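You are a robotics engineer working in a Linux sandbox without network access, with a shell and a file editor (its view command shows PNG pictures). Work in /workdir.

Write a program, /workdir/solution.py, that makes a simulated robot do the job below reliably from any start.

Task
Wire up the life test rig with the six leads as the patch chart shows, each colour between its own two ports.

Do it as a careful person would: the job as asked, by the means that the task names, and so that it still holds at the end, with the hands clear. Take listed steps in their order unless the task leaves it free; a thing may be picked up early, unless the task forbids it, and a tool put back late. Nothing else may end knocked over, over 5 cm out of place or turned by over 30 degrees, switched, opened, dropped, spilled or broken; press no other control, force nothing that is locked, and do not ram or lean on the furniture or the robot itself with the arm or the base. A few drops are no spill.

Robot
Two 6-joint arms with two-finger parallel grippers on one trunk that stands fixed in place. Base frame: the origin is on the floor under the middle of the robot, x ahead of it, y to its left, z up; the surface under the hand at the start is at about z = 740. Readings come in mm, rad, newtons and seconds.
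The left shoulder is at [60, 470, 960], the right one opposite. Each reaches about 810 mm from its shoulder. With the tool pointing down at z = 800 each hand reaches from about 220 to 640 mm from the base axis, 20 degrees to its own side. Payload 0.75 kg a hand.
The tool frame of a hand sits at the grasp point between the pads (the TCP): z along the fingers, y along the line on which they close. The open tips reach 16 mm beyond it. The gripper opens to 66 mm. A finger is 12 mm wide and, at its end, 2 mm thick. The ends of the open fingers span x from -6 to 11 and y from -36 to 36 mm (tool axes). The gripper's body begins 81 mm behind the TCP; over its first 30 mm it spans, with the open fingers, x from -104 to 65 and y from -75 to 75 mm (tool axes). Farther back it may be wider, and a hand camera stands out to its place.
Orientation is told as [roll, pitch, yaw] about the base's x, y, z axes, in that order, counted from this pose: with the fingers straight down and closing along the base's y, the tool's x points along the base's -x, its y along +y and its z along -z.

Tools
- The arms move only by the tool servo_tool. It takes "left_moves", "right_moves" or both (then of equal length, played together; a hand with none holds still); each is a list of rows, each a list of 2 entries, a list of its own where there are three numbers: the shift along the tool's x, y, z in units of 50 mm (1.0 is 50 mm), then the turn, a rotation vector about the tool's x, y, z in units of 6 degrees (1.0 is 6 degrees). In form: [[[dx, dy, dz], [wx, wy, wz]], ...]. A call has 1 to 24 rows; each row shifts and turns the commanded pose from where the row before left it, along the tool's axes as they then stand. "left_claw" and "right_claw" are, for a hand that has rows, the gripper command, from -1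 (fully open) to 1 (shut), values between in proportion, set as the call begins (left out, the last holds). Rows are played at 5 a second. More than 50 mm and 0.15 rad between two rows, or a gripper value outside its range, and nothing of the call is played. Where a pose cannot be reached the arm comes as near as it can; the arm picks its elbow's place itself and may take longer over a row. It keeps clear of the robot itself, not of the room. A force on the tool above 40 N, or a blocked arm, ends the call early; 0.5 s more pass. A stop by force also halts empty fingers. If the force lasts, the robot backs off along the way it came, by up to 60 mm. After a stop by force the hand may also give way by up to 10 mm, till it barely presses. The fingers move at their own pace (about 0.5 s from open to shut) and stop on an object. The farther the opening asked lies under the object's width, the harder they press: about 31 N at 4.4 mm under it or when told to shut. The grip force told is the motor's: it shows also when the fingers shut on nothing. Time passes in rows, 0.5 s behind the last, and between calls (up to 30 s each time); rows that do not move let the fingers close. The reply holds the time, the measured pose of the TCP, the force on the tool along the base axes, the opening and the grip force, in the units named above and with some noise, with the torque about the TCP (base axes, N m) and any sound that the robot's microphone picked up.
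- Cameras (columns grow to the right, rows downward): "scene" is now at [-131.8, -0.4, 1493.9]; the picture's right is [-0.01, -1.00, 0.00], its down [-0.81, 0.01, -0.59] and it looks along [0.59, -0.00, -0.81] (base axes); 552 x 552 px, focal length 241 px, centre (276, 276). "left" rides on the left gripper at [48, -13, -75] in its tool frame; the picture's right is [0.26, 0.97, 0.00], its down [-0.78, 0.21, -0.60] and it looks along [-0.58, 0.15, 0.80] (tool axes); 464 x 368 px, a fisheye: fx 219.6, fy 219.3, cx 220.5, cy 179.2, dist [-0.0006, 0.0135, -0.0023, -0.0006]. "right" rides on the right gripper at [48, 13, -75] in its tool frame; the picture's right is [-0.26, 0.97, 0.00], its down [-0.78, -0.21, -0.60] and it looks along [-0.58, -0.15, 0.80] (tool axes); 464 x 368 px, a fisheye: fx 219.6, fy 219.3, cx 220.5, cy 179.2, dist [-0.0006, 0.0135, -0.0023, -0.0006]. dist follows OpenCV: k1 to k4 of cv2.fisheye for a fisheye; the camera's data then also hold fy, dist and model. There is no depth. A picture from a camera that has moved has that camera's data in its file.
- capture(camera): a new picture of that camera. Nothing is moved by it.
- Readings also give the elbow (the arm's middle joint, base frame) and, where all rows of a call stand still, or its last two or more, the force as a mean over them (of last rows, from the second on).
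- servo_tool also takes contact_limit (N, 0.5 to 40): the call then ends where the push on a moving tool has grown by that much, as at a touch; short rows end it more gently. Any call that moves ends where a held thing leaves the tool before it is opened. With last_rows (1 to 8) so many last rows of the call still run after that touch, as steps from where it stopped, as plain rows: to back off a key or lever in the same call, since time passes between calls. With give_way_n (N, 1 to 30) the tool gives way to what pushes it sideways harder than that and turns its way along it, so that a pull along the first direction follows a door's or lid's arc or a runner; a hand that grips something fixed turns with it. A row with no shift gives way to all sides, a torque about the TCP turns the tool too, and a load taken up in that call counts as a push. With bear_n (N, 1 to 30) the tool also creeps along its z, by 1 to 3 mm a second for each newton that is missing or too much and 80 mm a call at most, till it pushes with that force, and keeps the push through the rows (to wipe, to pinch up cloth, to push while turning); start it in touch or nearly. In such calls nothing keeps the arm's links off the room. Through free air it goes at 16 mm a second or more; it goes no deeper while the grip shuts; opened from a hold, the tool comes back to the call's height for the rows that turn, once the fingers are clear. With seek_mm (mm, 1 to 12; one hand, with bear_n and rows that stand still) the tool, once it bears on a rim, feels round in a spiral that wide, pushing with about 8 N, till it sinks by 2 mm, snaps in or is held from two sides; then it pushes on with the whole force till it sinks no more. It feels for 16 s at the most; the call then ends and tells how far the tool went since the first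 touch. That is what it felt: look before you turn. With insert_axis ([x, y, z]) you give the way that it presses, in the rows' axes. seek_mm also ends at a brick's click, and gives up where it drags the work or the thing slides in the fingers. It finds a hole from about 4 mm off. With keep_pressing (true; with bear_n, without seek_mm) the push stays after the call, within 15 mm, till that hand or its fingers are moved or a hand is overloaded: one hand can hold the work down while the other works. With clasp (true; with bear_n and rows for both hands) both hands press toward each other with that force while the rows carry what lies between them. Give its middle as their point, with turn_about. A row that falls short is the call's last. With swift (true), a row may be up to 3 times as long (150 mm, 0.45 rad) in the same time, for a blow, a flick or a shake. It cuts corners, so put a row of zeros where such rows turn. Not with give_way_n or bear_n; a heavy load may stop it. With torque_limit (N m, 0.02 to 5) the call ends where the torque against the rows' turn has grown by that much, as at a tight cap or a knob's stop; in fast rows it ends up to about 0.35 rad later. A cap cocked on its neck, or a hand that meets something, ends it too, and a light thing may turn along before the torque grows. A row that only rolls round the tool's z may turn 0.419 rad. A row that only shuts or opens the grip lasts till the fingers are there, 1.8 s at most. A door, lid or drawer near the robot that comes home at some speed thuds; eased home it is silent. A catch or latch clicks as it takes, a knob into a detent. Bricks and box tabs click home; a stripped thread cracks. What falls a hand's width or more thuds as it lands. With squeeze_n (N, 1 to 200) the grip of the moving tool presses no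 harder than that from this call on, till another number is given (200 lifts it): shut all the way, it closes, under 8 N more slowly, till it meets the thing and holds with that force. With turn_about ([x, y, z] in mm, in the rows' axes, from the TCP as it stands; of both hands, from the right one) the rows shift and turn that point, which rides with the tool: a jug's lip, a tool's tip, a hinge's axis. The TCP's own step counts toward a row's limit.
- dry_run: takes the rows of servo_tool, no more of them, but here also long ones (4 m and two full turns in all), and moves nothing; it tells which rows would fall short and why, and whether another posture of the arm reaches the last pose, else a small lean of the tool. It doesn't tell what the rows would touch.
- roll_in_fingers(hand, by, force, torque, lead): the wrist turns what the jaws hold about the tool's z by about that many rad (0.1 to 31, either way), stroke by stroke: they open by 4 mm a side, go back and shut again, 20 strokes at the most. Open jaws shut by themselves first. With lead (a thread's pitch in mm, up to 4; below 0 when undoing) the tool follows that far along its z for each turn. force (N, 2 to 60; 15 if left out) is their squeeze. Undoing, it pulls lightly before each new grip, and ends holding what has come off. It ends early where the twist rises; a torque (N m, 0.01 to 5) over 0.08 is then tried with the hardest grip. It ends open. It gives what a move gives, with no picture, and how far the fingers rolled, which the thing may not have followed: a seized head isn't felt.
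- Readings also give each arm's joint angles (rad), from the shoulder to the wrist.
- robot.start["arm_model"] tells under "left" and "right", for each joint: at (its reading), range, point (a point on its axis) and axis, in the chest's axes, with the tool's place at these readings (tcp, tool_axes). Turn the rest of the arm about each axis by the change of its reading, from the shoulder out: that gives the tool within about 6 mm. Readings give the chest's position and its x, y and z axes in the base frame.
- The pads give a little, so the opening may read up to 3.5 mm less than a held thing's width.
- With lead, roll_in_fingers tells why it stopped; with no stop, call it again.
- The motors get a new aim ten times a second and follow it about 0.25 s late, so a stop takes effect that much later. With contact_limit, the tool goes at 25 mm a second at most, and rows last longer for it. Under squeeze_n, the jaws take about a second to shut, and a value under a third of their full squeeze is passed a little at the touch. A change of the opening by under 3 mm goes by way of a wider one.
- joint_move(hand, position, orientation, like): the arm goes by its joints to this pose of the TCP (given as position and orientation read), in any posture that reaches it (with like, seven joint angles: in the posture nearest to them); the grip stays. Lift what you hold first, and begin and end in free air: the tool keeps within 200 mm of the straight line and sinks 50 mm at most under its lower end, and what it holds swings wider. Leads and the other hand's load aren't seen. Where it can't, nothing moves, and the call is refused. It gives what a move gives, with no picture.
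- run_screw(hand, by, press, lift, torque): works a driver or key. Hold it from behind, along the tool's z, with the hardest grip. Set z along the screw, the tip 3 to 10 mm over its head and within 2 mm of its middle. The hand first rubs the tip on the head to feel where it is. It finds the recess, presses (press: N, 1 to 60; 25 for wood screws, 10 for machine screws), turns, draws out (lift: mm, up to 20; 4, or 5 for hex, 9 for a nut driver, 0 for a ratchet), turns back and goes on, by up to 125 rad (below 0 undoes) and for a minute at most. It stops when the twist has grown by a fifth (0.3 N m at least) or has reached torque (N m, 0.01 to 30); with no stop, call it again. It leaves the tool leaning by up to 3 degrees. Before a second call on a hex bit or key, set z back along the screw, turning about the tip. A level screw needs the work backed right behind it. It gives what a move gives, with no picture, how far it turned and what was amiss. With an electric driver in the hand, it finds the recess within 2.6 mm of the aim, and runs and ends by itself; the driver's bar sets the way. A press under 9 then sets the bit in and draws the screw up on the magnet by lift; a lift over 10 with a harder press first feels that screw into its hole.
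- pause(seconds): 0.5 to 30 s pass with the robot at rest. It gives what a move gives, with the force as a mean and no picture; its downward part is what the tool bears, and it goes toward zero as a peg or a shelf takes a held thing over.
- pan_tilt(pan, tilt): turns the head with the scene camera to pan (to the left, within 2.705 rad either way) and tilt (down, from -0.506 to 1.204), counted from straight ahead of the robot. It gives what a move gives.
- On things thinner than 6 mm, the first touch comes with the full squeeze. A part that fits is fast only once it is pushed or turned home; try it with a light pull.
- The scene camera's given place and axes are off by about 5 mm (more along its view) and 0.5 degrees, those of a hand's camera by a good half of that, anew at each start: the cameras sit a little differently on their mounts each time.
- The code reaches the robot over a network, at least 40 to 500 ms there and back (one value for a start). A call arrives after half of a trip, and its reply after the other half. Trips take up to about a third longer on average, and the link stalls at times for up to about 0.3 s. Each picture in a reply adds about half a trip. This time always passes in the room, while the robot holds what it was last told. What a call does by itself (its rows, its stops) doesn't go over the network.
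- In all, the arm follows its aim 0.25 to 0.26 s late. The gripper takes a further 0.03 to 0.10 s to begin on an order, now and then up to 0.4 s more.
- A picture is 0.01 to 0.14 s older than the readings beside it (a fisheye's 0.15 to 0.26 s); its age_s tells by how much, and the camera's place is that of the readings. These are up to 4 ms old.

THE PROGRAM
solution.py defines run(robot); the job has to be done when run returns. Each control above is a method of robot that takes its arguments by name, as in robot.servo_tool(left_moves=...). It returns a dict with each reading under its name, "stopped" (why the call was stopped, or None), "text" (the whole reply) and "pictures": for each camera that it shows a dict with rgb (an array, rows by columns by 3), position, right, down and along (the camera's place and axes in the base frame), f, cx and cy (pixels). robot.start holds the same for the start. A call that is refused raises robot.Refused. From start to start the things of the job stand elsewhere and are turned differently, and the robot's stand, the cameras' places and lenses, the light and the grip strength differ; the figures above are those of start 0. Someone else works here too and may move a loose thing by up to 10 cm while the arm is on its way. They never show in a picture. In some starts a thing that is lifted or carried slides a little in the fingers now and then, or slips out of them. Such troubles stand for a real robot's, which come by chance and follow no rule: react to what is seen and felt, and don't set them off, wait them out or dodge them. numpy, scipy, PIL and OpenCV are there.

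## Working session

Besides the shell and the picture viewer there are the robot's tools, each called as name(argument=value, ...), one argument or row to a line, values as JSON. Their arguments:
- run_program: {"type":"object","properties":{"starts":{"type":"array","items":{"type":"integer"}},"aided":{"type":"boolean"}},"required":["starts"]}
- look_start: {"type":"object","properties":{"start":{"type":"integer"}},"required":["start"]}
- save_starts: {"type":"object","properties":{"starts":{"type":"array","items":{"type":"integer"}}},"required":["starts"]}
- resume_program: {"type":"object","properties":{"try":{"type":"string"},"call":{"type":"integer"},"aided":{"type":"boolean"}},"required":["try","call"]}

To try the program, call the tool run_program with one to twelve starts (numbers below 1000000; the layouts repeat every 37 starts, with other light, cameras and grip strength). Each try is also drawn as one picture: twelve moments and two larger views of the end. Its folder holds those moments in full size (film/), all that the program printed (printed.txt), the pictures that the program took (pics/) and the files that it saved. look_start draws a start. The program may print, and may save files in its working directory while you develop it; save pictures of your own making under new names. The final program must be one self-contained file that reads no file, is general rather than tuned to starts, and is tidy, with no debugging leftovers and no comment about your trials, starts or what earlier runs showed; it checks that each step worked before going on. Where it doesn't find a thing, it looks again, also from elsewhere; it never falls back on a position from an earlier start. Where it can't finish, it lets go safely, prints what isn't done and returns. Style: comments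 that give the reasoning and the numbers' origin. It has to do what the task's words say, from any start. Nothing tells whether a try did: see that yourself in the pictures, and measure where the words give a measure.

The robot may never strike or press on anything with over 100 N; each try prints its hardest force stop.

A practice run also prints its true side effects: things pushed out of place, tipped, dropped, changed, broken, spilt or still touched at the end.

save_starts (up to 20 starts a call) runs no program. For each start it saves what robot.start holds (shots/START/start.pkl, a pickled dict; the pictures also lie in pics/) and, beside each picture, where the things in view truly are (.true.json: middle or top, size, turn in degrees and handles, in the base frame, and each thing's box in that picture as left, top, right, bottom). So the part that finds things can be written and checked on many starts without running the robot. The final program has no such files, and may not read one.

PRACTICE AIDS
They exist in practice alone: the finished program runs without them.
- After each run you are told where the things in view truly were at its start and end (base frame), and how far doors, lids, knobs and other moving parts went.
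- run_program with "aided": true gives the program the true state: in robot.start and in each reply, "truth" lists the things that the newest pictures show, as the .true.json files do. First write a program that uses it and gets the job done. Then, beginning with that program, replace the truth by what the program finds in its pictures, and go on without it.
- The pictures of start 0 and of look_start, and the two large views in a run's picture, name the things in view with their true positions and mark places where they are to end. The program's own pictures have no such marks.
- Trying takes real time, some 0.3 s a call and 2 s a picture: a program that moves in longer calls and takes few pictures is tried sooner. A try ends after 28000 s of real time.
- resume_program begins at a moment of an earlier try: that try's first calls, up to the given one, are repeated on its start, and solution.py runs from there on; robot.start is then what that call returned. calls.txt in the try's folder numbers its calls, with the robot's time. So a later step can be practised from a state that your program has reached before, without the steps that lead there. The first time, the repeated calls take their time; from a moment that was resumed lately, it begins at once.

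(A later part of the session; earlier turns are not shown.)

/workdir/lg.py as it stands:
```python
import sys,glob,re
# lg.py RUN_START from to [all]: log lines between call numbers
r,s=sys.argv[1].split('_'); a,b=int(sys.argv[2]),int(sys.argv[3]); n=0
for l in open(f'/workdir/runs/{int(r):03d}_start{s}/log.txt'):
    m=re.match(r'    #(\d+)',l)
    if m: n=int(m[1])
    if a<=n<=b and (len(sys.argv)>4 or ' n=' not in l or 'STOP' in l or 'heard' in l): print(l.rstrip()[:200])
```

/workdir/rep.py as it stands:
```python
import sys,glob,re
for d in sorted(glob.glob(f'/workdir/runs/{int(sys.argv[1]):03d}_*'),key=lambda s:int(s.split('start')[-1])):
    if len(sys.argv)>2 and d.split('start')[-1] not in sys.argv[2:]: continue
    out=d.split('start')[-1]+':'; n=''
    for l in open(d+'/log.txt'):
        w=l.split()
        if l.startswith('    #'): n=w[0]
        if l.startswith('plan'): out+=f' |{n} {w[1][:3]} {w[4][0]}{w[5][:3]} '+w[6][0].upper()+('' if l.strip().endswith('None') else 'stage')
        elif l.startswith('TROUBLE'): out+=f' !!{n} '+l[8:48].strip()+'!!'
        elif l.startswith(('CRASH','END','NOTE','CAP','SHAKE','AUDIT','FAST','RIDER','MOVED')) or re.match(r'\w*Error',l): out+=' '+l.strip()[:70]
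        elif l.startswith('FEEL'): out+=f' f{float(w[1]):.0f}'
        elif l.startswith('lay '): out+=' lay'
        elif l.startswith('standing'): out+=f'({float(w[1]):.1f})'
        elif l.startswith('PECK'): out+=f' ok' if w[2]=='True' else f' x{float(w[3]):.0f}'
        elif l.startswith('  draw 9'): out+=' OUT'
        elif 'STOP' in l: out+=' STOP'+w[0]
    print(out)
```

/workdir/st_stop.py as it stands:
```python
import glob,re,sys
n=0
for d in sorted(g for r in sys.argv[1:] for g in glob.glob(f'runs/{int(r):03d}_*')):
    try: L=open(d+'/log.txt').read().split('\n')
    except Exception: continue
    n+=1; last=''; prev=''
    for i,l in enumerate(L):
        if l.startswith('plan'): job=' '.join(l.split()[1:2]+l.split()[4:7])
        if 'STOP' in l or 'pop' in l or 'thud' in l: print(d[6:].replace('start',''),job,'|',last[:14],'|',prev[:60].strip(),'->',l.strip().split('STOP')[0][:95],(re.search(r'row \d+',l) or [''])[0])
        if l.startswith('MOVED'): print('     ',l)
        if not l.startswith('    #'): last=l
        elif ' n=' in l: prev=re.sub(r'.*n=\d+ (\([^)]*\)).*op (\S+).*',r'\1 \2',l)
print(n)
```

run_program(
  starts=[223,224,227,232,234,236,239,241,245,249,251,252],
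)

```text
start 223: the program ran to its end; ended at 1329 s after 882 calls; force stops 2, the hardest at 40 N; side effects: none; picture: runs/054_start223/film.png
truly, at the start (base frame, mm): red lead middle [366.0, 350.0, 743.0]; red plug middle [262.0, 426.0, 746.0], turned -114.0 degrees; red plug middle [246.0, 391.0, 746.0], turned -116.0 degrees; green lead middle [485.0, -426.0, 743.0]; green plug middle [390.0, -340.0, 747.0], turned -125.0 degrees; green plug middle [369.0, -372.0, 746.0], turned -124.0 degrees; black lead middle [375.0, -151.0, 743.0]; black plug middle [251.0, -111.0, 746.0], turned -91.0 degrees; black plug middle [250.0, -149.0, 746.0], turned -91.0 degrees; yellow lead middle [506.0, 536.0, 743.0]; yellow plug middle [378.0, 530.0, 746.0], turned -79.0 degrees; yellow plug middle [385.0, 493.0, 746.0], turned -79.0 degrees; blue lead middle [375.0, 372.0, 744.0]; blue plug middle [262.0, 310.0, 747.0], turned -51.0 degrees; blue plug middle [288.0, 279.0, 746.0], turned -59.0 degrees; white lead middle [374.0, -316.0, 743.0]
truly, at the end (base frame, mm): red lead middle [463.0, 118.0, 848.0]; red plug middle [511.0, 160.0, 813.0], turned -90.0 degrees; red plug middle [369.0, 110.0, 798.0], turned 170.0 degrees; green lead middle [473.0, 185.0, 833.0]; green plug middle [509.0, 205.0, 813.0], turned -171.0 degrees; green plug middle [373.0, 153.0, 798.0], turned -98.0 degrees; black lead middle [548.0, 46.0, 811.0]; black plug middle [493.0, 24.0, 813.0], turned -174.0 degrees; black plug middle [514.0, 115.0, 813.0], turned -179.0 degrees; yellow lead middle [456.0, -34.0, 829.0]; yellow plug middle [501.0, -59.0, 813.0], turned -79.0 degrees; yellow plug middle [366.0, 67.0, 798.0], turned 98.0 degrees; blue lead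 middle [454.0, -66.0, 815.0]; blue plug middle [504.0, -101.0, 813.0], turned 3.0 degrees; blue plug middle [362.0, 25.0, 798.0], turned 87.0 degrees; white lead middle [430.0, 29.0, 812.0]
filled 12

start 224: the program ran to its end; ended at 1302 s after 814 calls; force stops 0; side effects: none; picture: runs/054_start224/film.png
truly, at the start (base frame, mm): red lead middle [364.0, 365.0, 743.0]; red plug middle [239.0, 336.0, 746.0], turned -69.0 degrees; red plug middle [253.0, 301.0, 746.0], turned -69.0 degrees; green lead middle [491.0, -403.0, 743.0]; green plug middle [378.0, -344.0, 746.0], turned -109.0 degrees; green plug middle [365.0, -380.0, 746.0], turned -109.0 degrees; black lead middle [420.0, -149.0, 743.0]; black plug middle [293.0, -131.0, 746.0], turned -90.0 degrees; black plug middle [294.0, -169.0, 746.0], turned -90.0 degrees; yellow lead middle [496.0, 557.0, 743.0]; yellow plug middle [373.0, 519.0, 746.0], turned -64.0 degrees; yellow plug middle [389.0, 485.0, 746.0], turned -64.0 degrees; blue lead middle [480.0, 246.0, 743.0]; blue plug middle [361.0, 273.0, 746.0], turned -105.0 degrees; blue plug middle [351.0, 236.0, 746.0], turned -105.0 degrees; white lead middle [544.0, -321.0, 743.0]
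truly, at the end (base frame, mm): red lead middle [459.0, 159.0, 830.0]; red plug middle [353.0, 119.0, 798.0], turned 171.0 degrees; red plug middle [496.0, 153.0, 813.0], turned -89.0 degrees; green lead middle [456.0, 147.0, 835.0]; green plug middle [358.0, 162.0, 798.0], turned 83.0 degrees; green plug middle [495.0, 198.0, 813.0], turned -173.0 degrees; black lead middle [542.0, 18.0, 838.0]; black plug middle [493.0, 33.0, 813.0], turned -179.0 degrees; black plug middle [497.0, 108.0, 813.0], turned -88.0 degrees; yellow lead middle [462.0, 50.0, 859.0]; yellow plug middle [493.0, -51.0, 813.0], turned -79.0 degrees; yellow plug middle [349.0, 76.0, 798.0], turned 9.0 degrees; blue lead middle [409.0, -79.0, 831.0]; blue plug middle [344.0, 33.0, 798.0], turned 86.0 degrees; blue plug middle [493.0, -93.0, 813.0], turned -177.0 degrees; white lead middle [449.0, -65.0, 822.0]
filled 12

start 227: the program ran to its end; ended at 1170 s after 815 calls; force stops 0; side effects: none; picture: runs/054_start227/film.png
truly, at the start (base frame, mm): red lead middle [580.0, 329.0, 743.0]; red plug middle [471.0, 396.0, 746.0], turned -113.0 degrees; red plug middle [456.0, 361.0, 746.0], turned -113.0 degrees; green lead middle [443.0, -411.0, 743.0]; green plug middle [315.0, -400.0, 746.0], turned -86.0 degrees; green plug middle [317.0, -438.0, 746.0], turned -86.0 degrees; black lead middle [592.0, -301.0, 743.0]; black plug middle [503.0, -209.0, 746.0], turned -127.0 degrees; black plug middle [480.0, -239.0, 746.0], turned -127.0 degrees; yellow lead middle [418.0, 453.0, 743.0]; yellow plug middle [293.0, 483.0, 746.0], turned -95.0 degrees; yellow plug middle [289.0, 446.0, 746.0], turned -95.0 degrees; blue lead middle [490.0, 275.0, 743.0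]; blue plug middle [369.0, 317.0, 746.0], turned -101.0 degrees; blue plug middle [362.0, 280.0, 746.0], turned -101.0 degrees; white lead middle [425.0, -199.0, 743.0]
truly, at the end (base frame, mm): red lead middle [492.0, 70.0, 815.0]; red plug middle [549.0, 108.0, 813.0], turned -91.0 degrees; red plug middle [416.0, 90.0, 798.0], turned 174.0 degrees; green lead middle [520.0, 182.0, 803.0]; green plug middle [544.0, 152.0, 813.0], turned -87.0 degrees; green plug middle [422.0, 133.0, 798.0], turned 81.0 degrees; black lead middle [594.0, -3.0, 813.0]; black plug middle [533.0, -5.0, 813.0], turned -104.0 degrees; yellow lead middle [486.0, -46.0, 814.0]; yellow plug middle [410.0, 48.0, 798.0], turned -175.0 degrees; yellow plug middle [533.0, -89.0, 813.0], turned -82.0 degrees; blue lead middle [498.0, -23.0, 842.0]; blue plug middle [404.0, 5.0, 798.0], turned 80.0 degrees; blue plug middle [532.0, -131.0, 813.0], turned -83.0 degrees; white lead middle [495.0, -102.0, 818.0]; white plug middle [533.0, -47.0, 814.0], turned -93.0 degrees
filled 12

start 232: the program ran to its end; ended at 1139 s after 796 calls; force stops 0; side effects: none; picture: runs/054_start232/film.png
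truly, at the start (base frame, mm): red lead middle [352.0, 322.0, 743.0]; red plug middle [247.0, 395.0, 746.0], turned -116.0 degrees; red plug middle [230.0, 361.0, 746.0], turned -116.0 degrees; green lead middle [438.0, -379.0, 743.0]; green plug middle [312.0, -344.0, 746.0], turned -95.0 degrees; green plug middle [312.0, -383.0, 746.0], turned -101.0 degrees; black lead middle [496.0, -178.0, 743.0]; black plug middle [384.0, -117.0, 746.0], turned -110.0 degrees; black plug middle [371.0, -153.0, 746.0], turned -110.0 degrees; yellow lead middle [463.0, 469.0, 743.0]; yellow plug middle [343.0, 513.0, 746.0], turned -101.0 degrees; yellow plug middle [335.0, 476.0, 746.0], turned -101.0 degrees; blue lead middle [379.0, 231.0, 743.0]; blue plug middle [271.0, 299.0, 746.0], turned -114.0 degrees; blue plug middle [256.0, 264.0, 746.0], turned -114.0 degrees; white lead middle [362.0, -331.0, 743.0]
truly, at the end (base frame, mm): red lead middle [497.0, 108.0, 840.0]; red plug middle [369.0, 99.0, 798.0], turned 86.0 degrees; green lead middle [467.0, 214.0, 838.0]; green plug middle [371.0, 142.0, 798.0], turned 87.0 degrees; black lead middle [562.0, 78.0, 807.0]; black plug middle [508.0, 44.0, 813.0], turned -179.0 degrees; black plug middle [515.0, 141.0, 813.0], turned -88.0 degrees; yellow lead middle [485.0, 64.0, 833.0]; yellow plug middle [510.0, -40.0, 813.0], turned -29.0 degrees; yellow plug middle [367.0, 56.0, 798.0], turned 92.0 degrees; blue lead middle [437.0, -73.0, 803.0]; blue plug middle [511.0, -82.0, 813.0], turned -175.0 degrees; blue plug middle [364.0, 13.0, 798.0], turned -3.0 degrees; white lead middle [425.0, 15.0, 833.0]; white plug middle [362.0, -30.0, 798.0], turned 87.0 degrees; white plug middle [509.0, 2.0, 814.0], turned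 -80.0 degrees
filled 12

start 234: the program ran to its end; ended at 1343 s after 801 calls; force stops 1, the hardest at 47 N; side effects: none; picture: runs/054_start234/film.png
truly, at the start (base frame, mm): red lead middle [480.0, 429.0, 743.0]; red plug middle [364.0, 483.0, 746.0], turned -106.0 degrees; red plug middle [353.0, 447.0, 746.0], turned -106.0 degrees; green lead middle [470.0, -242.0, 743.0]; green plug middle [342.0, -247.0, 746.0], turned -81.0 degrees; green plug middle [349.0, -285.0, 746.0], turned -78.0 degrees; black lead middle [571.0, -100.0, 743.0]; black plug middle [460.0, -49.0, 746.0], turned -63.0 degrees; black plug middle [477.0, -83.0, 746.0], turned -63.0 degrees; yellow lead middle [617.0, 478.0, 743.0]; yellow plug middle [491.0, 504.0, 746.0], turned -93.0 degrees; yellow plug middle [489.0, 466.0, 746.0], turned -93.0 degrees; blue lead middle [475.0, 280.0, 743.0]; blue plug middle [356.0, 282.0, 746.0], turned -100.0 degrees; blue plug middle [349.0, 245.0, 746.0], turned -100.0 degrees; white lead middle [544.0, -201.0, 744.0]
truly, at the end (base frame, mm): red lead middle [504.0, 225.0, 806.0]; red plug middle [460.0, 153.0, 798.0], turned 0.0 degrees; red plug middle [593.0, 229.0, 813.0], turned -154.0 degrees; green lead middle [509.0, 264.0, 808.0]; green plug middle [458.0, 196.0, 798.0], turned 0.0 degrees; black lead middle [623.0, 177.0, 853.0]; black plug middle [592.0, 65.0, 813.0], turned 84.0 degrees; black plug middle [586.0, 184.0, 813.0], turned -85.0 degrees; yellow lead middle [567.0, 102.0, 864.0]; yellow plug middle [597.0, -19.0, 813.0], turned -28.0 degrees; yellow plug middle [461.0, 110.0, 798.0], turned 119.0 degrees; blue lead middle [528.0, -35.0, 821.0]; blue plug middle [463.0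, 67.0, 798.0], turned 111.0 degrees; blue plug middle [599.0, -61.0, 813.0], turned -85.0 degrees; white lead middle [530.0, 49.0, 825.0]; white plug middle [464.0, 24.0, 798.0], turned -175.0 degrees
filled 12

start 236: the program ran to its end; ended at 1378 s after 913 calls; force stops 2, the hardest at 40 N; side effects: none; picture: runs/054_start236/film.png
truly, at the start (base frame, mm): red lead middle [417.0, 282.0, 743.0]; red plug middle [305.0, 303.0, 746.0], turned -115.0 degrees; red plug middle [289.0, 269.0, 746.0], turned -115.0 degrees; green lead middle [572.0, -447.0, 743.0]; green plug middle [477.0, -360.0, 746.0], turned -124.0 degrees; green plug middle [456.0, -392.0, 746.0], turned -124.0 degrees; black lead middle [407.0, -257.0, 743.0]; black plug middle [302.0, -183.0, 746.0], turned -116.0 degrees; black plug middle [285.0, -217.0, 746.0], turned -115.0 degrees; yellow lead middle [450.0, 383.0, 743.0]; yellow plug middle [338.0, 446.0, 746.0], turned -111.0 degrees; yellow plug middle [324.0, 410.0, 746.0], turned -111.0 degrees; blue lead middle [570.0, 265.0, 743.0]; blue plug middle [442.0, 261.0, 746.0], turned -80.0 degrees; blue plug middle [448.0, 224.0, 746.0], turned -80.0 degrees; white lead middle [495.0, -300.0, 743.0]
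truly, at the end (base frame, mm): red lead middle [475.0, 143.0, 821.0]; red plug middle [546.0, 127.0, 813.0], turned -82.0 degrees; red plug middle [397.0, 59.0, 799.0], turned 3.0 degrees; green lead middle [494.0, 172.0, 814.0]; green plug middle [396.0, 102.0, 798.0], turned 90.0 degrees; black lead middle [590.0, -3.0, 842.0]; black plug middle [565.0, -22.0, 815.0], turned -119.0 degrees; yellow lead middle [488.0, -94.0, 826.0]; yellow plug middle [399.0, 16.0, 798.0], turned 92.0 degrees; blue lead middle [496.0, -40.0, 831.0]; blue plug middle [401.0, -27.0, 798.0], turned 91.0 degrees; blue plug middle [546.0, -146.0, 815.0], turned 174.0 degrees; white lead middle [458.0, -121.0, 818.0]; white plug middle [403.0, -70.0, 801.0], turned -24.0 degrees; white plug middle [559.0, -64.0, 814.0], turned -99.0 degrees; bright switch middle [322.0, 595.0, 744.0], turned -96.0 degrees
filled 12

start 239: the program ran to its end; ended at 1269 s after 897 calls; force stops 0; side effects: none; picture: runs/054_start239/film.png
truly, at the start (base frame, mm): red lead middle [620.0, 374.0, 743.0]; red plug middle [494.0, 399.0, 746.0], turned -93.0 degrees; red plug middle [492.0, 361.0, 746.0], turned -93.0 degrees; green lead middle [393.0, -343.0, 743.0]; green plug middle [299.0, -256.0, 746.0], turned -124.0 degrees; green plug middle [277.0, -288.0, 746.0], turned -124.0 degrees; black lead middle [549.0, -136.0, 779.0]; black plug middle [436.0, -120.0, 746.0], turned -93.0 degrees; black plug middle [434.0, -158.0, 746.0], turned -93.0 degrees; yellow lead middle [423.0, 329.0, 743.0]; yellow plug middle [319.0, 405.0, 746.0], turned -117.0 degrees; yellow plug middle [302.0, 371.0, 746.0], turned -117.0 degrees; blue lead middle [469.0, 245.0,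 743.0]; blue plug middle [351.0, 280.0, 746.0], turned -110.0 degrees; blue plug middle [338.0, 244.0, 746.0], turned -110.0 degrees; white lead middle [481.0, -213.0, 743.0]
truly, at the end (base frame, mm): red lead middle [496.0, 77.0, 831.0]; red plug middle [539.0, 146.0, 813.0], turned -76.0 degrees; red plug middle [414.0, 62.0, 798.0], turned -179.0 degrees; green lead middle [490.0, 172.0, 809.0]; green plug middle [412.0, 105.0, 798.0], turned 92.0 degrees; black lead middle [611.0, 103.0, 818.0]; black plug middle [550.0, 102.0, 813.0], turned -74.0 degrees; yellow lead middle [510.0, -68.0, 833.0]; yellow plug middle [417.0, 19.0, 798.0], turned 92.0 degrees; yellow plug middle [568.0, -72.0, 813.0], turned -78.0 degrees; blue lead middle [503.0, -112.0, 820.0]; blue plug middle [419.0, -24.0, 798.0], turned 90.0 degrees; blue plug middle [566.0, -114.0, 814.0], turned -87.0 degrees; white lead middle [542.0, -97.0, 829.0]; white plug middle [570.0, -30.0, 814.0], turned -78.0 degrees; white plug middle [421.0, -67.0, 798.0], turned 0.0 degrees
filled 12

start 241: the program ran to its end; ended at 1233 s after 828 calls; force stops 0; side effects: none; picture: runs/054_start241/film.png
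truly, at the start (base frame, mm): red lead middle [451.0, 315.0, 743.0]; red plug middle [325.0, 337.0, 746.0], turned -91.0 degrees; red plug middle [324.0, 299.0, 746.0], turned -91.0 degrees; green lead middle [600.0, -459.0, 743.0]; green plug middle [477.0, -424.0, 746.0], turned -97.0 degrees; green plug middle [472.0, -462.0, 746.0], turned -97.0 degrees; black lead middle [598.0, -324.0, 743.0]; black plug middle [498.0, -245.0, 746.0], turned -120.0 degrees; black plug middle [479.0, -277.0, 746.0], turned -120.0 degrees; yellow lead middle [582.0, 384.0, 743.0]; yellow plug middle [458.0, 416.0, 746.0], turned -96.0 degrees; yellow plug middle [454.0, 379.0, 746.0], turned -96.0 degrees; blue lead middle [462.0, 225.0, 743.0]; blue plug middle [344.0, 261.0, 746.0], turned -108.0 degrees; blue plug middle [332.0, 224.0, 746.0], turned -108.0 degrees; white lead middle [426.0, -397.0, 743.0]
truly, at the end (base frame, mm): red lead middle [513.0, 20.0, 849.0]; red plug middle [550.0, 86.0, 813.0], turned -95.0 degrees; red plug middle [421.0, 15.0, 798.0], turned 170.0 degrees; green lead middle [520.0, 36.0, 882.0]; green plug middle [557.0, 131.0, 813.0], turned -68.0 degrees; green plug middle [421.0, 58.0, 798.0], turned -90.0 degrees; black lead middle [594.0, -1.0, 805.0]; black plug middle [570.0, -53.0, 813.0], turned 66.0 degrees; yellow lead middle [541.0, -18.0, 845.0]; yellow plug middle [422.0, -28.0, 798.0], turned -88.0 degrees; yellow plug middle [582.0, -136.0, 813.0], turned -26.0 degrees; blue lead middle [539.0, -65.0, 839.0]; blue plug middle [422.0, -71.0, 798.0], turned -88.0 degrees; blue plug middle [588.0, -177.0, 813.0], turned -24.0 degrees; white lead middle [541.0, -156.0, 819.0]; white plug middle [576.0, -94.0, 813.0], turned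 -88.0 degrees
filled 12

start 245: the program ran to its end; ended at 1247 s after 909 calls; force stops 4, the hardest at 44 N; side effects: none; picture: runs/054_start245/film.png
truly, at the start (base frame, mm): red lead middle [376.0, 336.0, 743.0]; red plug middle [267.0, 404.0, 746.0], turned -113.0 degrees; red plug middle [252.0, 369.0, 746.0], turned -113.0 degrees; green lead middle [542.0, -347.0, 743.0]; green plug middle [414.0, -340.0, 746.0], turned -85.0 degrees; green plug middle [417.0, -378.0, 746.0], turned -85.0 degrees; black lead middle [500.0, -238.0, 743.0]; black plug middle [409.0, -147.0, 746.0], turned -126.0 degrees; black plug middle [387.0, -178.0, 746.0], turned -126.0 degrees; yellow lead middle [418.0, 564.0, 743.0]; yellow plug middle [299.0, 514.0, 746.0], turned -59.0 degrees; yellow plug middle [319.0, 482.0, 746.0], turned -59.0 degrees; blue lead middle [511.0, 276.0, 743.0]; blue plug middle [389.0, 272.0, 746.0], turned -93.0 degrees; blue plug middle [387.0, 234.0, 746.0], turned -93.0 degrees; white lead middle [402.0, -191.0, 747.0]
truly, at the end (base frame, mm): red lead middle [441.0, 160.0, 817.0]; red plug middle [362.0, 115.0, 798.0], turned -93.0 degrees; green lead middle [445.0, 132.0, 846.0]; green plug middle [494.0, 210.0, 813.0], turned 11.0 degrees; green plug middle [365.0, 158.0, 798.0], turned 87.0 degrees; black lead middle [552.0, 24.0, 833.0]; black plug middle [507.0, 22.0, 813.0], turned 177.0 degrees; black plug middle [500.0, 120.0, 813.0], turned -87.0 degrees; yellow lead middle [471.0, 43.0, 858.0]; yellow plug middle [500.0, -62.0, 813.0], turned 0.0 degrees; yellow plug middle [360.0, 72.0, 798.0], turned 6.0 degrees; blue lead middle [449.0, -20.0, 892.0]; blue plug middle [358.0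, 29.0, 798.0], turned 86.0 degrees; blue plug middle [496.0, -104.0, 813.0], turned 176.0 degrees; white lead middle [421.0, 31.0, 837.0]; white plug middle [356.0, -14.0, 798.0], turned 88.0 degrees
filled 12

start 249: the program ran to its end; ended at 1292 s after 921 calls; force stops 14, the hardest at 40 N; side effects: none; picture: runs/054_start249/film.png
truly, at the start (base frame, mm): red lead middle [426.0, 469.0, 743.0]; red plug middle [298.0, 476.0, 746.0], turned -85.0 degrees; red plug middle [301.0, 439.0, 746.0], turned -85.0 degrees; green lead middle [397.0, -371.0, 743.0]; green plug middle [305.0, -282.0, 746.0], turned -126.0 degrees; green plug middle [283.0, -313.0, 746.0], turned -126.0 degrees; black lead middle [511.0, -164.0, 743.0]; black plug middle [395.0, -110.0, 746.0], turned -106.0 degrees; black plug middle [384.0, -147.0, 746.0], turned -106.0 degrees; yellow lead middle [588.0, 594.0, 743.0]; yellow plug middle [459.0, 588.0, 746.0], turned -79.0 degrees; yellow plug middle [467.0, 551.0, 746.0], turned -79.0 degrees; blue lead middle [480.0, 356.0, 743.0]; blue plug middle [353.0, 368.0, 746.0], turned -87.0 degrees; blue plug middle [355.0, 330.0, 746.0], turned -87.0 degrees; white lead middle [598.0, -266.0, 743.0]
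truly, at the end (base frame, mm): red lead middle [512.0, 119.0, 869.0]; red plug middle [405.0, 130.0, 798.0], turned 82.0 degrees; red plug middle [551.0, 232.0, 813.0], turned -153.0 degrees; green lead middle [517.0, 170.0, 853.0]; green plug middle [412.0, 173.0, 798.0], turned 79.0 degrees; green plug middle [550.0, 277.0, 813.0], turned -145.0 degrees; black lead middle [587.0, 116.0, 820.0]; black plug middle [507.0, 88.0, 813.0], turned -162.0 degrees; black plug middle [551.0, 187.0, 813.0], turned -86.0 degrees; yellow lead middle [456.0, 22.0, 819.0]; yellow plug middle [527.0, 7.0, 816.0], turned -46.0 degrees; yellow plug middle [397.0, 88.0, 798.0], turned -166.0 degrees; blue lead middle [496.0, 59.0, 858.0]; blue plug middle [537.0, -34.0, 813.0], turned -69.0 degrees; blue plug middle [390.0, 45.0, 798.0], turned 22.0 degrees; white lead middle [409.0, 49.0, 851.0]
filled 12

start 251: the program ran to its end; ended at 1343 s after 934 calls; force stops 1, the hardest at 40 N; side effects: none; picture: runs/054_start251/film.png
truly, at the start (base frame, mm): red lead middle [420.0, 159.0, 743.0]; red plug middle [291.0, 161.0, 746.0], turned -82.0 degrees; red plug middle [297.0, 123.0, 746.0], turned -82.0 degrees; green lead middle [584.0, -515.0, 743.0]; green plug middle [472.0, -452.0, 746.0], turned -110.0 degrees; green plug middle [459.0, -488.0, 746.0], turned -110.0 degrees; black lead middle [463.0, -330.0, 743.0]; black plug middle [337.0, -309.0, 746.0], turned -91.0 degrees; black plug middle [336.0, -347.0, 746.0], turned -91.0 degrees; yellow lead middle [481.0, 321.0, 743.0]; yellow plug middle [355.0, 342.0, 746.0], turned -91.0 degrees; yellow plug middle [354.0, 304.0, 746.0], turned -91.0 degrees; blue lead middle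 [543.0, 146.0, 743.0]; blue plug middle [407.0, 152.0, 746.0], turned -92.0 degrees; blue plug middle [428.0, 115.0, 746.0], turned -84.0 degrees; white lead middle [593.0, -340.0, 743.0]
truly, at the end (base frame, mm): red lead middle [519.0, -27.0, 846.0]; red plug middle [573.0, 17.0, 813.0], turned -104.0 degrees; red plug middle [421.0, -12.0, 798.0], turned 171.0 degrees; green lead middle [515.0, 12.0, 834.0]; green plug middle [426.0, 31.0, 798.0], turned 81.0 degrees; green plug middle [563.0, 62.0, 815.0], turned -125.0 degrees; black lead middle [573.0, -125.0, 821.0]; black plug middle [543.0, -117.0, 813.0], turned 0.0 degrees; black plug middle [582.0, -27.0, 813.0], turned -129.0 degrees; yellow lead middle [522.0, -87.0, 838.0]; yellow plug middle [417.0, -54.0, 799.0], turned 173.0 degrees; yellow plug middle [542.0, -201.0, 814.0], turned -25.0 degrees; blue lead middle [524.0, -126.0, 858.0]; blue plug middle [413.0, -97.0, 799.0], turned 172.0 degrees; blue plug middle [543.0, -243.0, 813.0], turned -21.0 degrees; white lead middle [500.0, -108.0, 838.0]
filled 12

start 252: the program ran to its end; ended at 2604 s after 1817 calls; force stops 18, the hardest at 45 N; side effects: lt black lead a is still touched; picture: runs/054_start252/film.png
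truly, at the start (base frame, mm): red lead middle [324.0, 286.0, 743.0]; red plug middle [210.0, 320.0, 746.0], turned -114.0 degrees; red plug middle [194.0, 286.0, 746.0], turned -114.0 degrees; green lead middle [456.0, -423.0, 743.0]; green plug middle [329.0, -411.0, 746.0], turned -87.0 degrees; green plug middle [331.0, -449.0, 746.0], turned -87.0 degrees; black lead middle [537.0, -326.0, 743.0]; black plug middle [430.0, -255.0, 746.0], turned -115.0 degrees; black plug middle [414.0, -290.0, 746.0], turned -115.0 degrees; yellow lead middle [509.0, 387.0, 743.0]; yellow plug middle [381.0, 395.0, 746.0], turned -85.0 degrees; yellow plug middle [384.0, 357.0, 746.0], turned -85.0 degrees; blue lead middle [514.0, 232.0, 742.0]; blue plug middle [395.0, 256.0, 746.0], turned -103.0 degrees; blue plug middle [386.0, 219.0, 746.0], turned -103.0 degrees; white lead middle [364.0, -294.0, 743.0]
truly, at the end (base frame, mm): red lead middle [386.0, 104.0, 830.0]; red plug middle [452.0, 82.0, 813.0], turned -85.0 degrees; red plug middle [304.0, 19.0, 798.0], turned 15.0 degrees; green lead middle [379.0, -406.0, 763.0]; green plug middle [382.0, -450.0, 801.0], turned 174.0 degrees; black lead middle [410.0, -416.0, 936.0]; black plug middle [436.0, -385.0, 1141.0], turned -35.0 degrees; yellow lead middle [375.0, -124.0, 820.0]; yellow plug middle [302.0, -24.0, 798.0], turned 78.0 degrees; blue lead middle [395.0, -79.0, 818.0]; blue plug middle [300.0, -67.0, 798.0], turned -111.0 degrees; white lead middle [401.0, -169.0, 820.0]; white plug middle [298.0, -110.0, 798.0], turned -107.0 degrees; bright switch middle [280.0, 582.0, 744.0], turned -92.0 degrees; switch lead middle [368.0, 545.0, 742.0]; bright switch middle [335.0, 625.0, 744.0], turned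 -93.0 degrees
filled 8
```

```bash
cd /workdir; cp solution.py sol_054.py; cp -r src src_054; python rep.py 54 2>&1 | cut -c1-260 | head -120
```

```text
223: |#43 bla bNEG Rstage |#70 bla bNEG L !!#73 the plug is gone!! |#79 bla bNEG Rstage |#107 bla bNEG Lstage STOP#127 |#136 bla bNEG L f-1 ok(-0.0) |#175 bla cCOM Lstage |#195 bla cCOM L f-0 ok(-0.1) |#233 whi c1 R f-1 ok(-1.2) |#279 whi sC R f-1 ok(-0.1) |#3
224: |#43 bla bNEG Rstage |#70 bla bNEG L f-0 ok(0.3) |#114 bla cCOM Lstage |#134 bla cCOM L f-1 ok(0.1) |#170 whi c1 R f-1 ok(0.8) |#211 whi sC Rstage |#231 whi sC R f-1 ok(-0.3) |#268 yel c2 Lstage |#295 yel c2 Rstage |#320 yel c2 R f-2 ok(0.5) |#359 yel sA 
227: |#43 bla bNEG Rstage |#68 bla bNEG Lstage |#94 bla bNEG L f1 ok(0.1) |#134 bla cCOM Lstage |#154 bla cCOM L f1 ok(0.6) |#190 whi c1 R f-1 ok(0.6) |#230 whi sC Rstage |#250 whi sC R f-0 ok(0.7) |#285 yel c2 Lstage |#313 yel c2 Rstage |#339 yel c2 R f1 ok(0
232: |#43 bla bNEG Rstage |#69 bla bNEG L f-1 ok(0.1) |#110 bla cCOM Lstage |#130 bla cCOM L f-1 x0 x0 ok(-0.5) |#182 whi c1 R f-1 ok(-0.2) |#220 whi sC R f-1 ok(0.0) |#256 yel c2 Lstage |#284 yel c2 Rstage |#309 yel c2 R f1 ok(0.3) |#348 yel sA Rstage |#369 y
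234: |#39 bla bNEG Rstage |#64 bla bNEG Lstage STOP#82 |#91 bla bNEG L lay |#120 bla bNEG L f2 ok(0.8) |#158 bla cCOM Lstage !!#161 the plug is gone!! |#166 bla cCOM Lstage !!#169 the plug is gone!! |#174 bla cCOM Lstage |#195 bla cCOM Lstage |#216 bla cCOM L 
236: |#43 bla bNEG Rstage |#68 bla bNEG Lstage |#94 bla bNEG L f2 ok(0.3) |#134 bla cCOM Lstage |#155 bla cCOM L f1 ok(0.6) |#191 whi c1 R f-2 ok(0.4) |#231 whi sC Rstage |#251 whi sC R f-2 ok(0.6) |#290 yel c2 Lstage |#318 yel c2 Rstage |#343 yel c2 R f-2 ok(
239: |#46 bla bNEG Rstage |#73 bla bNEG L f1 ok(0.1) |#112 bla cCOM Lstage |#132 bla cCOM Lstage MOVED battery 0.50 (-7.5 2.50 0.09) !!#203 no plug to be had!! |#208 bla cCOM Lstage !!#211 the plug is gone!! |#216 bla cCOM Lstage |#237 bla cCOM L f-0 x-0 ok(0.
241: |#43 bla bNEG Rstage |#70 bla bNEG Lstage |#94 bla bNEG L lay |#122 bla bNEG L f-0 ok(0.1) |#160 bla cCOM Lstage |#180 bla cCOM L f3 ok(0.6) |#218 whi c1 R f-1 x0 ok(0.3) |#263 whi sC Rstage |#283 whi sC R f0 ok(0.4) |#323 yel c2 Lstage |#350 yel c2 Rstag
245: |#46 bla bNEG Rstage |#75 bla bNEG L f1 ok(-0.1) |#125 bla cCOM Lstage |#145 bla cCOM L f-1 ok(-0.2) |#182 whi c1 R lay |#207 whi c1 R !!#218 the plug sits askew in the fingers!! lay |#235 whi c1 R f-1 ok(-0.6) |#277 whi sC R f-2 ok(2.1)(1.7) OUT f-0 ok(0
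249: |#42 bla bNEG Rstage |#71 bla bNEG L f-2 ok(-0.1) |#110 bla cCOM Lstage |#130 bla cCOM L f-1 x0 ok(-0.2) |#173 whi c1 R f-2 ok(0.6) |#213 whi sC Rstage |#233 whi sC Rstage |#254 whi sC R f-0 ok(0.5) |#293 yel c2 Lstage |#319 yel c2 Lstage |#346 yel c2 R f
251: |#43 bla bNEG Rstage |#71 bla bNEG Lstage |#95 bla bNEG L lay |#125 bla bNEG L f1 ok(0.5) |#163 bla cCOM Lstage |#184 bla cCOM Rstage |#206 bla cCOM Rstage |#227 bla cCOM Rstage |#248 bla cCOM R f-1 ok(-0.6) |#285 whi c1 R f-1 ok(0.5) |#325 whi sC Rstage 
252: |#47 bla bNEG Rstage |#71 bla bNEG Rstage STOP#89 |#98 bla bNEG Rstage |#123 bla bNEG Rstage |#147 bla bNEG Rstage |#173 bla bNEG Rstage |#198 bla bNEG Rstage STOP#216 |#225 bla bNEG Rstage STOP#242 |#251 bla bNEG Rstage STOP#257 |#277 bla bNEG Rstage STO
```

```bash
cd /workdir && cat st_home.py; python st_stop.py 54 | cut -c1-220 | head -70
```

```text
import sys,glob,re,numpy as np
X=[]
for d in sorted(g for r in sys.argv[1:] for g in glob.glob(f'runs/{int(r):03d}_*')):
    L=open(d+'/log.txt').read().split('\n'); cur=None
    for i,l in enumerate(L):
        m=re.match(r'    #(\d+) pic (\d+)',l)
        if m: k=int(m[2])
        if l.startswith('plan'): job=l.split()[1:6]
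        if 'heard: snap' in l and L[i+1].startswith('  push'): fs=float(L[i+1].split()[1]); ds=-float(L[i+1].strip().rstrip(')').split()[-1])
        if l.startswith('sight'):
            w=re.findall(r'-?[\d.]+',l); tip=np.array(w[3:6],float); lean=float(w[6]); con=float(w[7]); off=np.array(w[8:11],float)
        if l.startswith('PECK'): dep=float(l.split()[3]); tip0=tip; first=True
        if l.startswith('standing'):
            s=float(l.split()[1]); u=np.array([np.sin(0.925+lean),0,np.cos(0.925+lean)])
            X.append((d[5:],k,job[0][:3],job[3][0]+job[4],first,s,fs,ds,dep,round(-off[2]-(tip-tip0)@u,1),round((tip-tip0)@u,1),lean,con,off[0])); first=False
F=[x for x in X if x[4]]
print(len(F)); A=np.array([x[5:] for x in F])
print('standing fsnap dsnap dpeck drest slid lean contrast offx'); print(np.round(np.percentile(A,[0,2,10,50,90,98,100],axis=0),2))
for x in X:
    if not x[4] or x[5]>1.1 or x[5]<-1.3 or x[8]<13.3: print(*x)
54_223 black battery NEG left | rider 0.00 | (346 383 762) 11.90 -> #127 [226.3] l n=3 (347 383 759) F (1.00 -1.00 8.0) op 11.90  row 3
54_223 green battery EARTH left | rider 0.00 | (287 382 761) 11.80 -> #791 [1195.4] l n=3 (287 382 757) F (0.00 -3.0 5.0) op 11.80  row 3
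      MOVED counter 0.58 (-10.0 12.5 -0.03)
54_234 black battery NEG left | rider 0.00 | (322 420 764) 11.50 -> #82 [163.1] l n=3 (326 418 760) F (-2.00 -0.00 4.0) op 11.60  row 3
54_236 yellow counter 2 right | rider 0.00 | (256 -334 1224) 11.90 -> #359 [548.6] r n=24 (553 -103 848) F (2.00 2.00 4.0) op 11.90  [heard: thud] 
54_236 yellow sample A right | touch (1.97 -1 | (431 -130 798) 17.00 -> #440 [676.1] r n=24 (399 -198 919) F (-8.0 -3.0 -5.0) op 17.00  row 17
54_236 yellow sample A right | adrift | (434 -136 942) 17.00 -> #444 [684.5] r n=15 (380 -196 917) F (-3.0 -0.00 -7.0) op 17.10  row 9
      MOVED sample 0.72 (-5.0 -17.5 -0.09)
      MOVED battery 0.50 (-7.5 2.50 0.09)
54_241 white counter 1 right | hang (0.28 -0. | (347 -320 811) 11.50 -> #230 [354.6] r n=15 (263 -295 1228) F (1.00 0.00 -8.0) op 11.50  [heard: thud] 
54_245 white sample C right |   draw 9 (1.87 | (346 -10.5 812) 11.80 -> #314 [442.1] r n=17 (349 -8.2 828) F (-0.00 -3.0 -5.0) op 11.80  [heard: pop] 
54_245 red battery POS left | gaps (inf 1.50 | (260 353 764) 19.40 -> #624 [859.1] l n=3 (260 353 764) F (-1.00 -2.00 7.0) op 19.50  row 3
54_245 red battery POS left | gaps (inf 1.50 | (257 351 764) 20.00 -> #634 [869.2] l n=3 (258 352 764) F (2.00 -2.00 7.0) op 19.90  row 3
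54_245 red battery POS left | gaps (inf 1.50 | (263 352 764) 20.00 -> #644 [879.4] l n=4 (263 353 764) F (-0.00 -2.00 8.0) op 19.80  row 4
54_245 red battery POS left | gaps (inf 1.50 | (259 351 761) 19.90 -> #654 [889.7] l n=3 (259 351 760) F (-2.00 -2.00 6.0) op 19.40  row 3
54_249 blue counter 3 right | standing -0.98 | (511 -35.6 854) 21.90 -> #534 [745.8] r n=6 (507 -33.8 914) F (-2.00 -2.00 -4.0) op 21.90  row 6
54_249 blue counter 3 right | adrift | (503 -35.1 908) 21.90 -> #537 [749.2] r n=22 (490 -64 880) F (-5.0 -6.0 -0.00) op 21.90  row 5
54_249 blue counter 3 right | travel stopped | (506 -30.9 920) 21.90 -> #539 [752.4] r n=6 (457 -77 916) F (2.00 2.00 -4.0) op 21.80  row 6
54_249 blue counter 3 right | adrift | (453 -80 909) 21.60 -> #542 [755.5] r n=20 (443 -94 897) F (0.00 1.00 -7.0) op 22.20  row 4
54_249 blue counter 3 right | travel stopped | (455 -78 913) 21.90 -> #544 [758.1] r n=6 (463 -110 899) F (-3.0 -2.00 -5.0) op 21.90  row 6
54_249 blue counter 3 right | adrift | (463 -110 899) 21.90 -> #545 [759.9] r n=3 (457 -105 901) F (2.00 6.0 -4.0) op 22.10  row 3
54_249 blue counter 3 right | adrift | (456 -104 896) 21.60 -> #547 [762.0] r n=20 (444 -113 891) F (-1.00 1.00 -7.0) op 21.60  row 5
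54_249 blue counter 3 right | travel stopped | (458 -103 900) 21.60 -> #549 [765.0] r n=6 (423 -90 896) F (6.0 1.00 -5.0) op 21.60  row 6
54_249 blue counter 3 right | adrift | (423 -90 896) 21.60 -> #550 [766.7] r n=3 (425 -90 899) F (6.0 5.0 -7.0) op 21.50  row 3
54_249 blue counter 3 right | adrift | (426 -90 895) 21.50 -> #552 [768.8] r n=20 (424 -104 891) F (4.0 1.00 -7.0) op 22.20  row 4
54_249 blue counter 3 right | adrift | (426 -90 895) 21.70 -> #554 [771.6] r n=3 (425 -90 904) F (5.0 6.0 -5.0) op 21.90  row 3
54_249 blue counter 3 right | adrift | (425 -91 898) 21.50 -> #556 [774.2] r n=19 (422 -106 892) F (3.0 -1.00 -5.0) op 21.90  row 5
54_249 blue counter 3 right | travel stopped | (425 -92 894) 21.80 -> #558 [776.5] r n=6 (415 -111 886) F (4.0 2.00 -5.0) op 22.20  row 4
54_249 blue counter 3 right | adrift | (415 -111 886) 22.20 -> #559 [777.8] r n=3 (415 -109 906) F (1.00 2.00 3.0) op 21.70  row 3
      MOVED sample 0.67 (-7.5 -12.5 -0.06)
      MOVED counter 0.49 (-25.0 -12.5 0.18)
54_251 green battery EARTH left | rider 0.00 | (429 352 761) 11.70 -> #759 [1101.7] l n=3 (430 351 757) F (-2.00 0.00 4.0) op 11.70  row 3
54_252 black battery NEG right | rider 0.00 | (287 -400 760) 12.00 -> #89 [140.7] r n=3 (286 -400 756) F (-1.00 -0.00 3.0) op 12.00  row 3
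54_252 black battery NEG right | rider 0.00 | (266 -381 760) 12.20 -> #216 [334.3] r n=3 (264 -381 756) F (-2.00 -0.00 7.0) op 12.20  row 3
54_252 black battery NEG right | rider 0.00 | (247 -439 762) 11.90 -> #242 [368.2] r n=4 (247 -439 756) F (-1.00 1.00 7.0) op 11.90  row 4
54_252 black battery NEG right | gaps (inf inf) | (250 -445 762) 26.90 -> #257 [383.6] r n=3 (250 -444 756) F (-0.00 2.00 7.0) op 27.80  row 3
54_252 black battery NEG right | rider 0.00 | (266 -419 760) 12.10 -> #295 [440.9] r n=3 (266 -419 756) F (-2.00 -1.00 7.0) op 12.10  row 3
54_252 green battery EARTH right | rider 0.00 | (248 -439 764) 11.90 -> #1088 [1535.3] r n=3 (247 -440 756) F (-0.00 2.00 6.0) op 11.90  row 3
54_252 black battery NEG right | rider 0.00 | (285 -439 760) 11.80 -> #1168 [1661.2] r n=4 (286 -440 756) F (-1.00 2.00 4.0) op 11.80  row 4
54_252 black battery NEG right | rider 0.00 | (248 -439 763) 11.70 -> #1219 [1728.1] r n=4 (249 -438 756) F (-2.00 2.00 6.0) op 11.70  row 4
54_252 black battery NEG right | rider 0.00 | (267 -420 761) 11.90 -> #1345 [1900.6] r n=3 (267 -421 756) F (-2.00 -2.00 7.0) op 11.90  row 3
54_252 black battery NEG right | rider 0.00 | (245 -401 761) 11.90 -> #1371 [1936.1] r n=2 (247 -400 756) F (-3.0 -0.00 5.0) op 11.90  row 2
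54_252 black battery NEG right | gaps (inf inf) | (246 -403 761) 26.90 -> #1392 [1964.2] r n=3 (246 -402 756) F (-4.0 -0.00 3.0) op 27.50  row 3
54_252 green battery EARTH right | touch (-0.38 - | (250 -238 753) 28.00 -> #1481 [2107.1] r n=1 (248 -239 753) F (0.00 2.00 -1.00) op 12.50  row 1
54_252 green battery EARTH right | gaps (inf inf) | (437 -467 761) 27.00 -> #1507 [2149.1] r n=3 (436 -468 756) F (-4.0 1.00 6.0) op 26.90  row 3
54_252 green battery EARTH right | rider 0.00 | (306 -420 760) 12.00 -> #1618 [2311.6] r n=3 (305 -421 756) F (-2.00 -1.00 4.0) op 12.00  row 3
54_252 green battery EARTH right | rider 0.00 | (247 -439 762) 11.90 -> #1648 [2350.4] r n=4 (248 -438 756) F (-2.00 2.00 7.0) op 11.90  row 4
54_252 green battery EARTH right | rider 0.00 | (266 -420 761) 12.00 -> #1700 [2419.6] r n=3 (266 -420 758) F (-2.00 -1.00 8.0) op 12.10  row 3
54_252 green battery EARTH right | gaps (inf inf) | (273 -434 762) 26.90 -> #1718 [2443.2] r n=3 (272 -435 759) F (-0.00 2.00 8.0) op 27.30  row 3
54_252 green battery EARTH right | rider 0.00 | (247 -400 762) 12.10 -> #1756 [2503.0] r n=3 (248 -400 756) F (-3.0 -1.00 7.0) op 12.10  row 3
12
```

```bash
cd /workdir && python rep.py 54 252 | fold -w 250; python lg.py 54_252 0 130 | cut -c1-230 | head -70
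```

```text
252: |#47 bla bNEG Rstage |#71 bla bNEG Rstage STOP#89 |#98 bla bNEG Rstage |#123 bla bNEG Rstage |#147 bla bNEG Rstage |#173 bla bNEG Rstage |#198 bla bNEG Rstage STOP#216 |#225 bla bNEG Rstage STOP#242 |#251 bla bNEG Rstage STOP#257 |#277 bla bNEG 
Rstage STOP#295 |#304 bla bNEG Rstage |#328 bla bNEG Rstage |#354 whi c1 R f-1 ok(0.8) |#394 whi sC Rstage |#414 whi sC R f-0 ok(0.3) |#452 yel c2 Lstage |#479 yel c2 Rstage |#506 yel c2 R f0 ok(0.4) |#547 yel sA R f-0 ok(-0.2) |#586 blu c3 Lstage |#
612 blu c3 Rstage |#639 blu c3 R f-3 ok(0.6) |#689 blu sB Rstage |#709 blu sB R !!#720 the plug sits askew in the fingers!! lay |#732 blu sB R f-0 ok(0.2) |#773 red bPOS L f0 ok(-0.0) |#814 red sFEE L f-2 ok(-0.0) |#851 gre bEAR Rstage |#875 gre bEAR
 Rstage |#899 gre bEAR Rstage |#923 gre bEAR Rstage |#947 gre bEAR Rstage |#972 gre bEAR Rstage |#996 gre bEAR Rstage |#1022 gre bEAR Rstage |#1046 gre bEAR Rstage |#1071 gre bEAR Rstage STOP#1088 |#1097 gre bEAR Rstage |#1122 gre bEAR Rstage |#1149 
bla bNEG Rstage STOP#1168 |#1177 bla bNEG Rstage |#1202 bla bNEG Rstage STOP#1219 |#1228 bla bNEG Rstage |#1253 bla bNEG Rstage |#1277 bla bNEG Rstage |#1301 bla bNEG Rstage |#1327 bla bNEG Rstage STOP#1345 |#1354 bla bNEG Rstage STOP#1371 |#1385 bla
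 bNEG Rstage STOP#1392 |#1419 bla bNEG Rstage |#1444 bla bNEG Rstage |#1473 gre bEAR Rstage STOP#1481 |#1500 gre bEAR Rstage STOP#1507 |#1528 gre bEAR Rstage |#1553 gre bEAR Rstage |#1577 gre bEAR Rstage |#1601 gre bEAR Rstage STOP#1618 |#1627 gre bE
AR Rstage STOP#1648 |#1657 gre bEAR Rstage |#1682 gre bEAR Rstage STOP#1700 |#1709 gre bEAR Rstage STOP#1718 |#1739 gre bEAR Rstage STOP#1756 |#1765 gre bEAR Rstage |#1799 bla bNEG Rstage RIDER 1176.12 CAP END 8 t 2603.70 cpu 154.26
    #5 pic 0 scene
battery 0.91 (468 78 0.06)
counter 0.88 (458 -125 -0.09)
sample 0.82 (318 -30.0 -0.03)
chart 0.62 (593 42.3 -0.08) 1.07 0.07 (1.00 0.00 3.0 4.0 5.0 1.00 0.00 2.00 2.00 5.0 3.0 4.0)
    #8 pic 1 scene
chart 0.61 (593 42.6 -0.08) 2.23 0.16 (1.00 0.00 3.0 4.0 5.0 1.00 0.00 2.00 2.00 5.0 3.0 4.0)
    #11 pic 2 scene
chart 0.62 (594 42.6 -0.08) 3.26 0.26 (1.00 0.00 3.0 4.0 5.0 1.00 0.00 2.00 2.00 5.0 3.0 4.0)
    #14 pic 3 scene
front 185.00
    #17 pic 4 left survey
survey 21
    #20 pic 5 left survey
survey 12
    #23 pic 6 left survey
survey 20
    #27 pic 7 left survey
survey 19
    #31 pic 8 right survey
survey 20
    #34 pic 9 right survey
survey 19
    #37 pic 10 right survey
survey 20
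    #41 pic 11 right survey
survey 21
boxes [(311 -22.6 -0.05) (461 86 0.05) (452 -118 -0.08)] shift (-6.2 7.7) [(0.01 0.00 0.00 -0.02 0.02 0.02 1.06 0.66 0.59 -0.44 1.06 0.49 -0.00 0.00 0.00) (-0.01 -0.01 -0.00 0.07 0.00 -0.00 0.62 -2.73
== black
    #44 pic 12 scene
scene black [[(421 -290) -0.38 0.84] [(391 274) 3.01 0.76] [(432 -257) -0.36 0.62] [(412 37.9) -1.44 0.47]]
    #47 pic 13 right inspect
inspect right (421 -290 746) [[(414 -286) 2.66 0.86] [(431 -251) 2.63 0.84]]
staging inf
staging inf
staging 342.57
plan black lead in battery NEG right (431 -251) 2.63 0.44 0 [(287 -438) -3.14 left]
    #50 pic 14 right hover
hover [[(-1.24 0.68) 0.01 0.88]]
gaps (inf inf) (inf inf) False
touch (-1.96 -1.97 0.61)
land at (546 -159 746)
hang (0.31 0.32 0.70 0.75 2.08 0.96) tail (0.94 -0.34 -0.04) twist 0.63 0.00
    #58 pic 15 scene hang
hang (0.55 0.39 0.79 0.47 1.23 0.61) tail (0.74 -0.46 0.49) twist 0.84 0.00
    #60 pic 16 scene hang
rider 0.00
touch (-0.75 0.97 -0.16)
    #68 pic 17 scene laid
== black
    #71 pic 18 right inspect
inspect right (287 -438 746) [[(285 -434) 3.01 0.89]]
staging inf
staging 331.13
plan black lead in battery NEG right (285 -434) 3.01 0.17 0 [(287 -398) -3.14 left]
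    #74 pic 19 right hover
hover [[(-1.79 3.3) 0.09 0.86]]
gaps (inf inf) (inf inf) False
touch (-0.29 -0.44 0.36)
land at (546 -119 746)
hang (0.62 0.34 0.66 0.05 1.66 0.80) tail (0.88 -0.26 0.41) twist 0.42 0.00
    #82 pic 20 scene hang
hang (0.69 0.45 0.67 0.16 1.15 0.99) tail (0.79 -0.50 0.35) twist 0.85 0.00
    #84 pic 21 scene hang
rider 0.00
    #89 [140.7] r n=3 (286 -400 756) F (-1.00 -0.00 3.0) op 12.00 STOP stopped in row 3 (right hand): the force on the tool passed its limit at 40 N (the readings are from after the
touch (2.85 0.63 0.41)
    #93 pic 22 scene laid
== black
adrift
```

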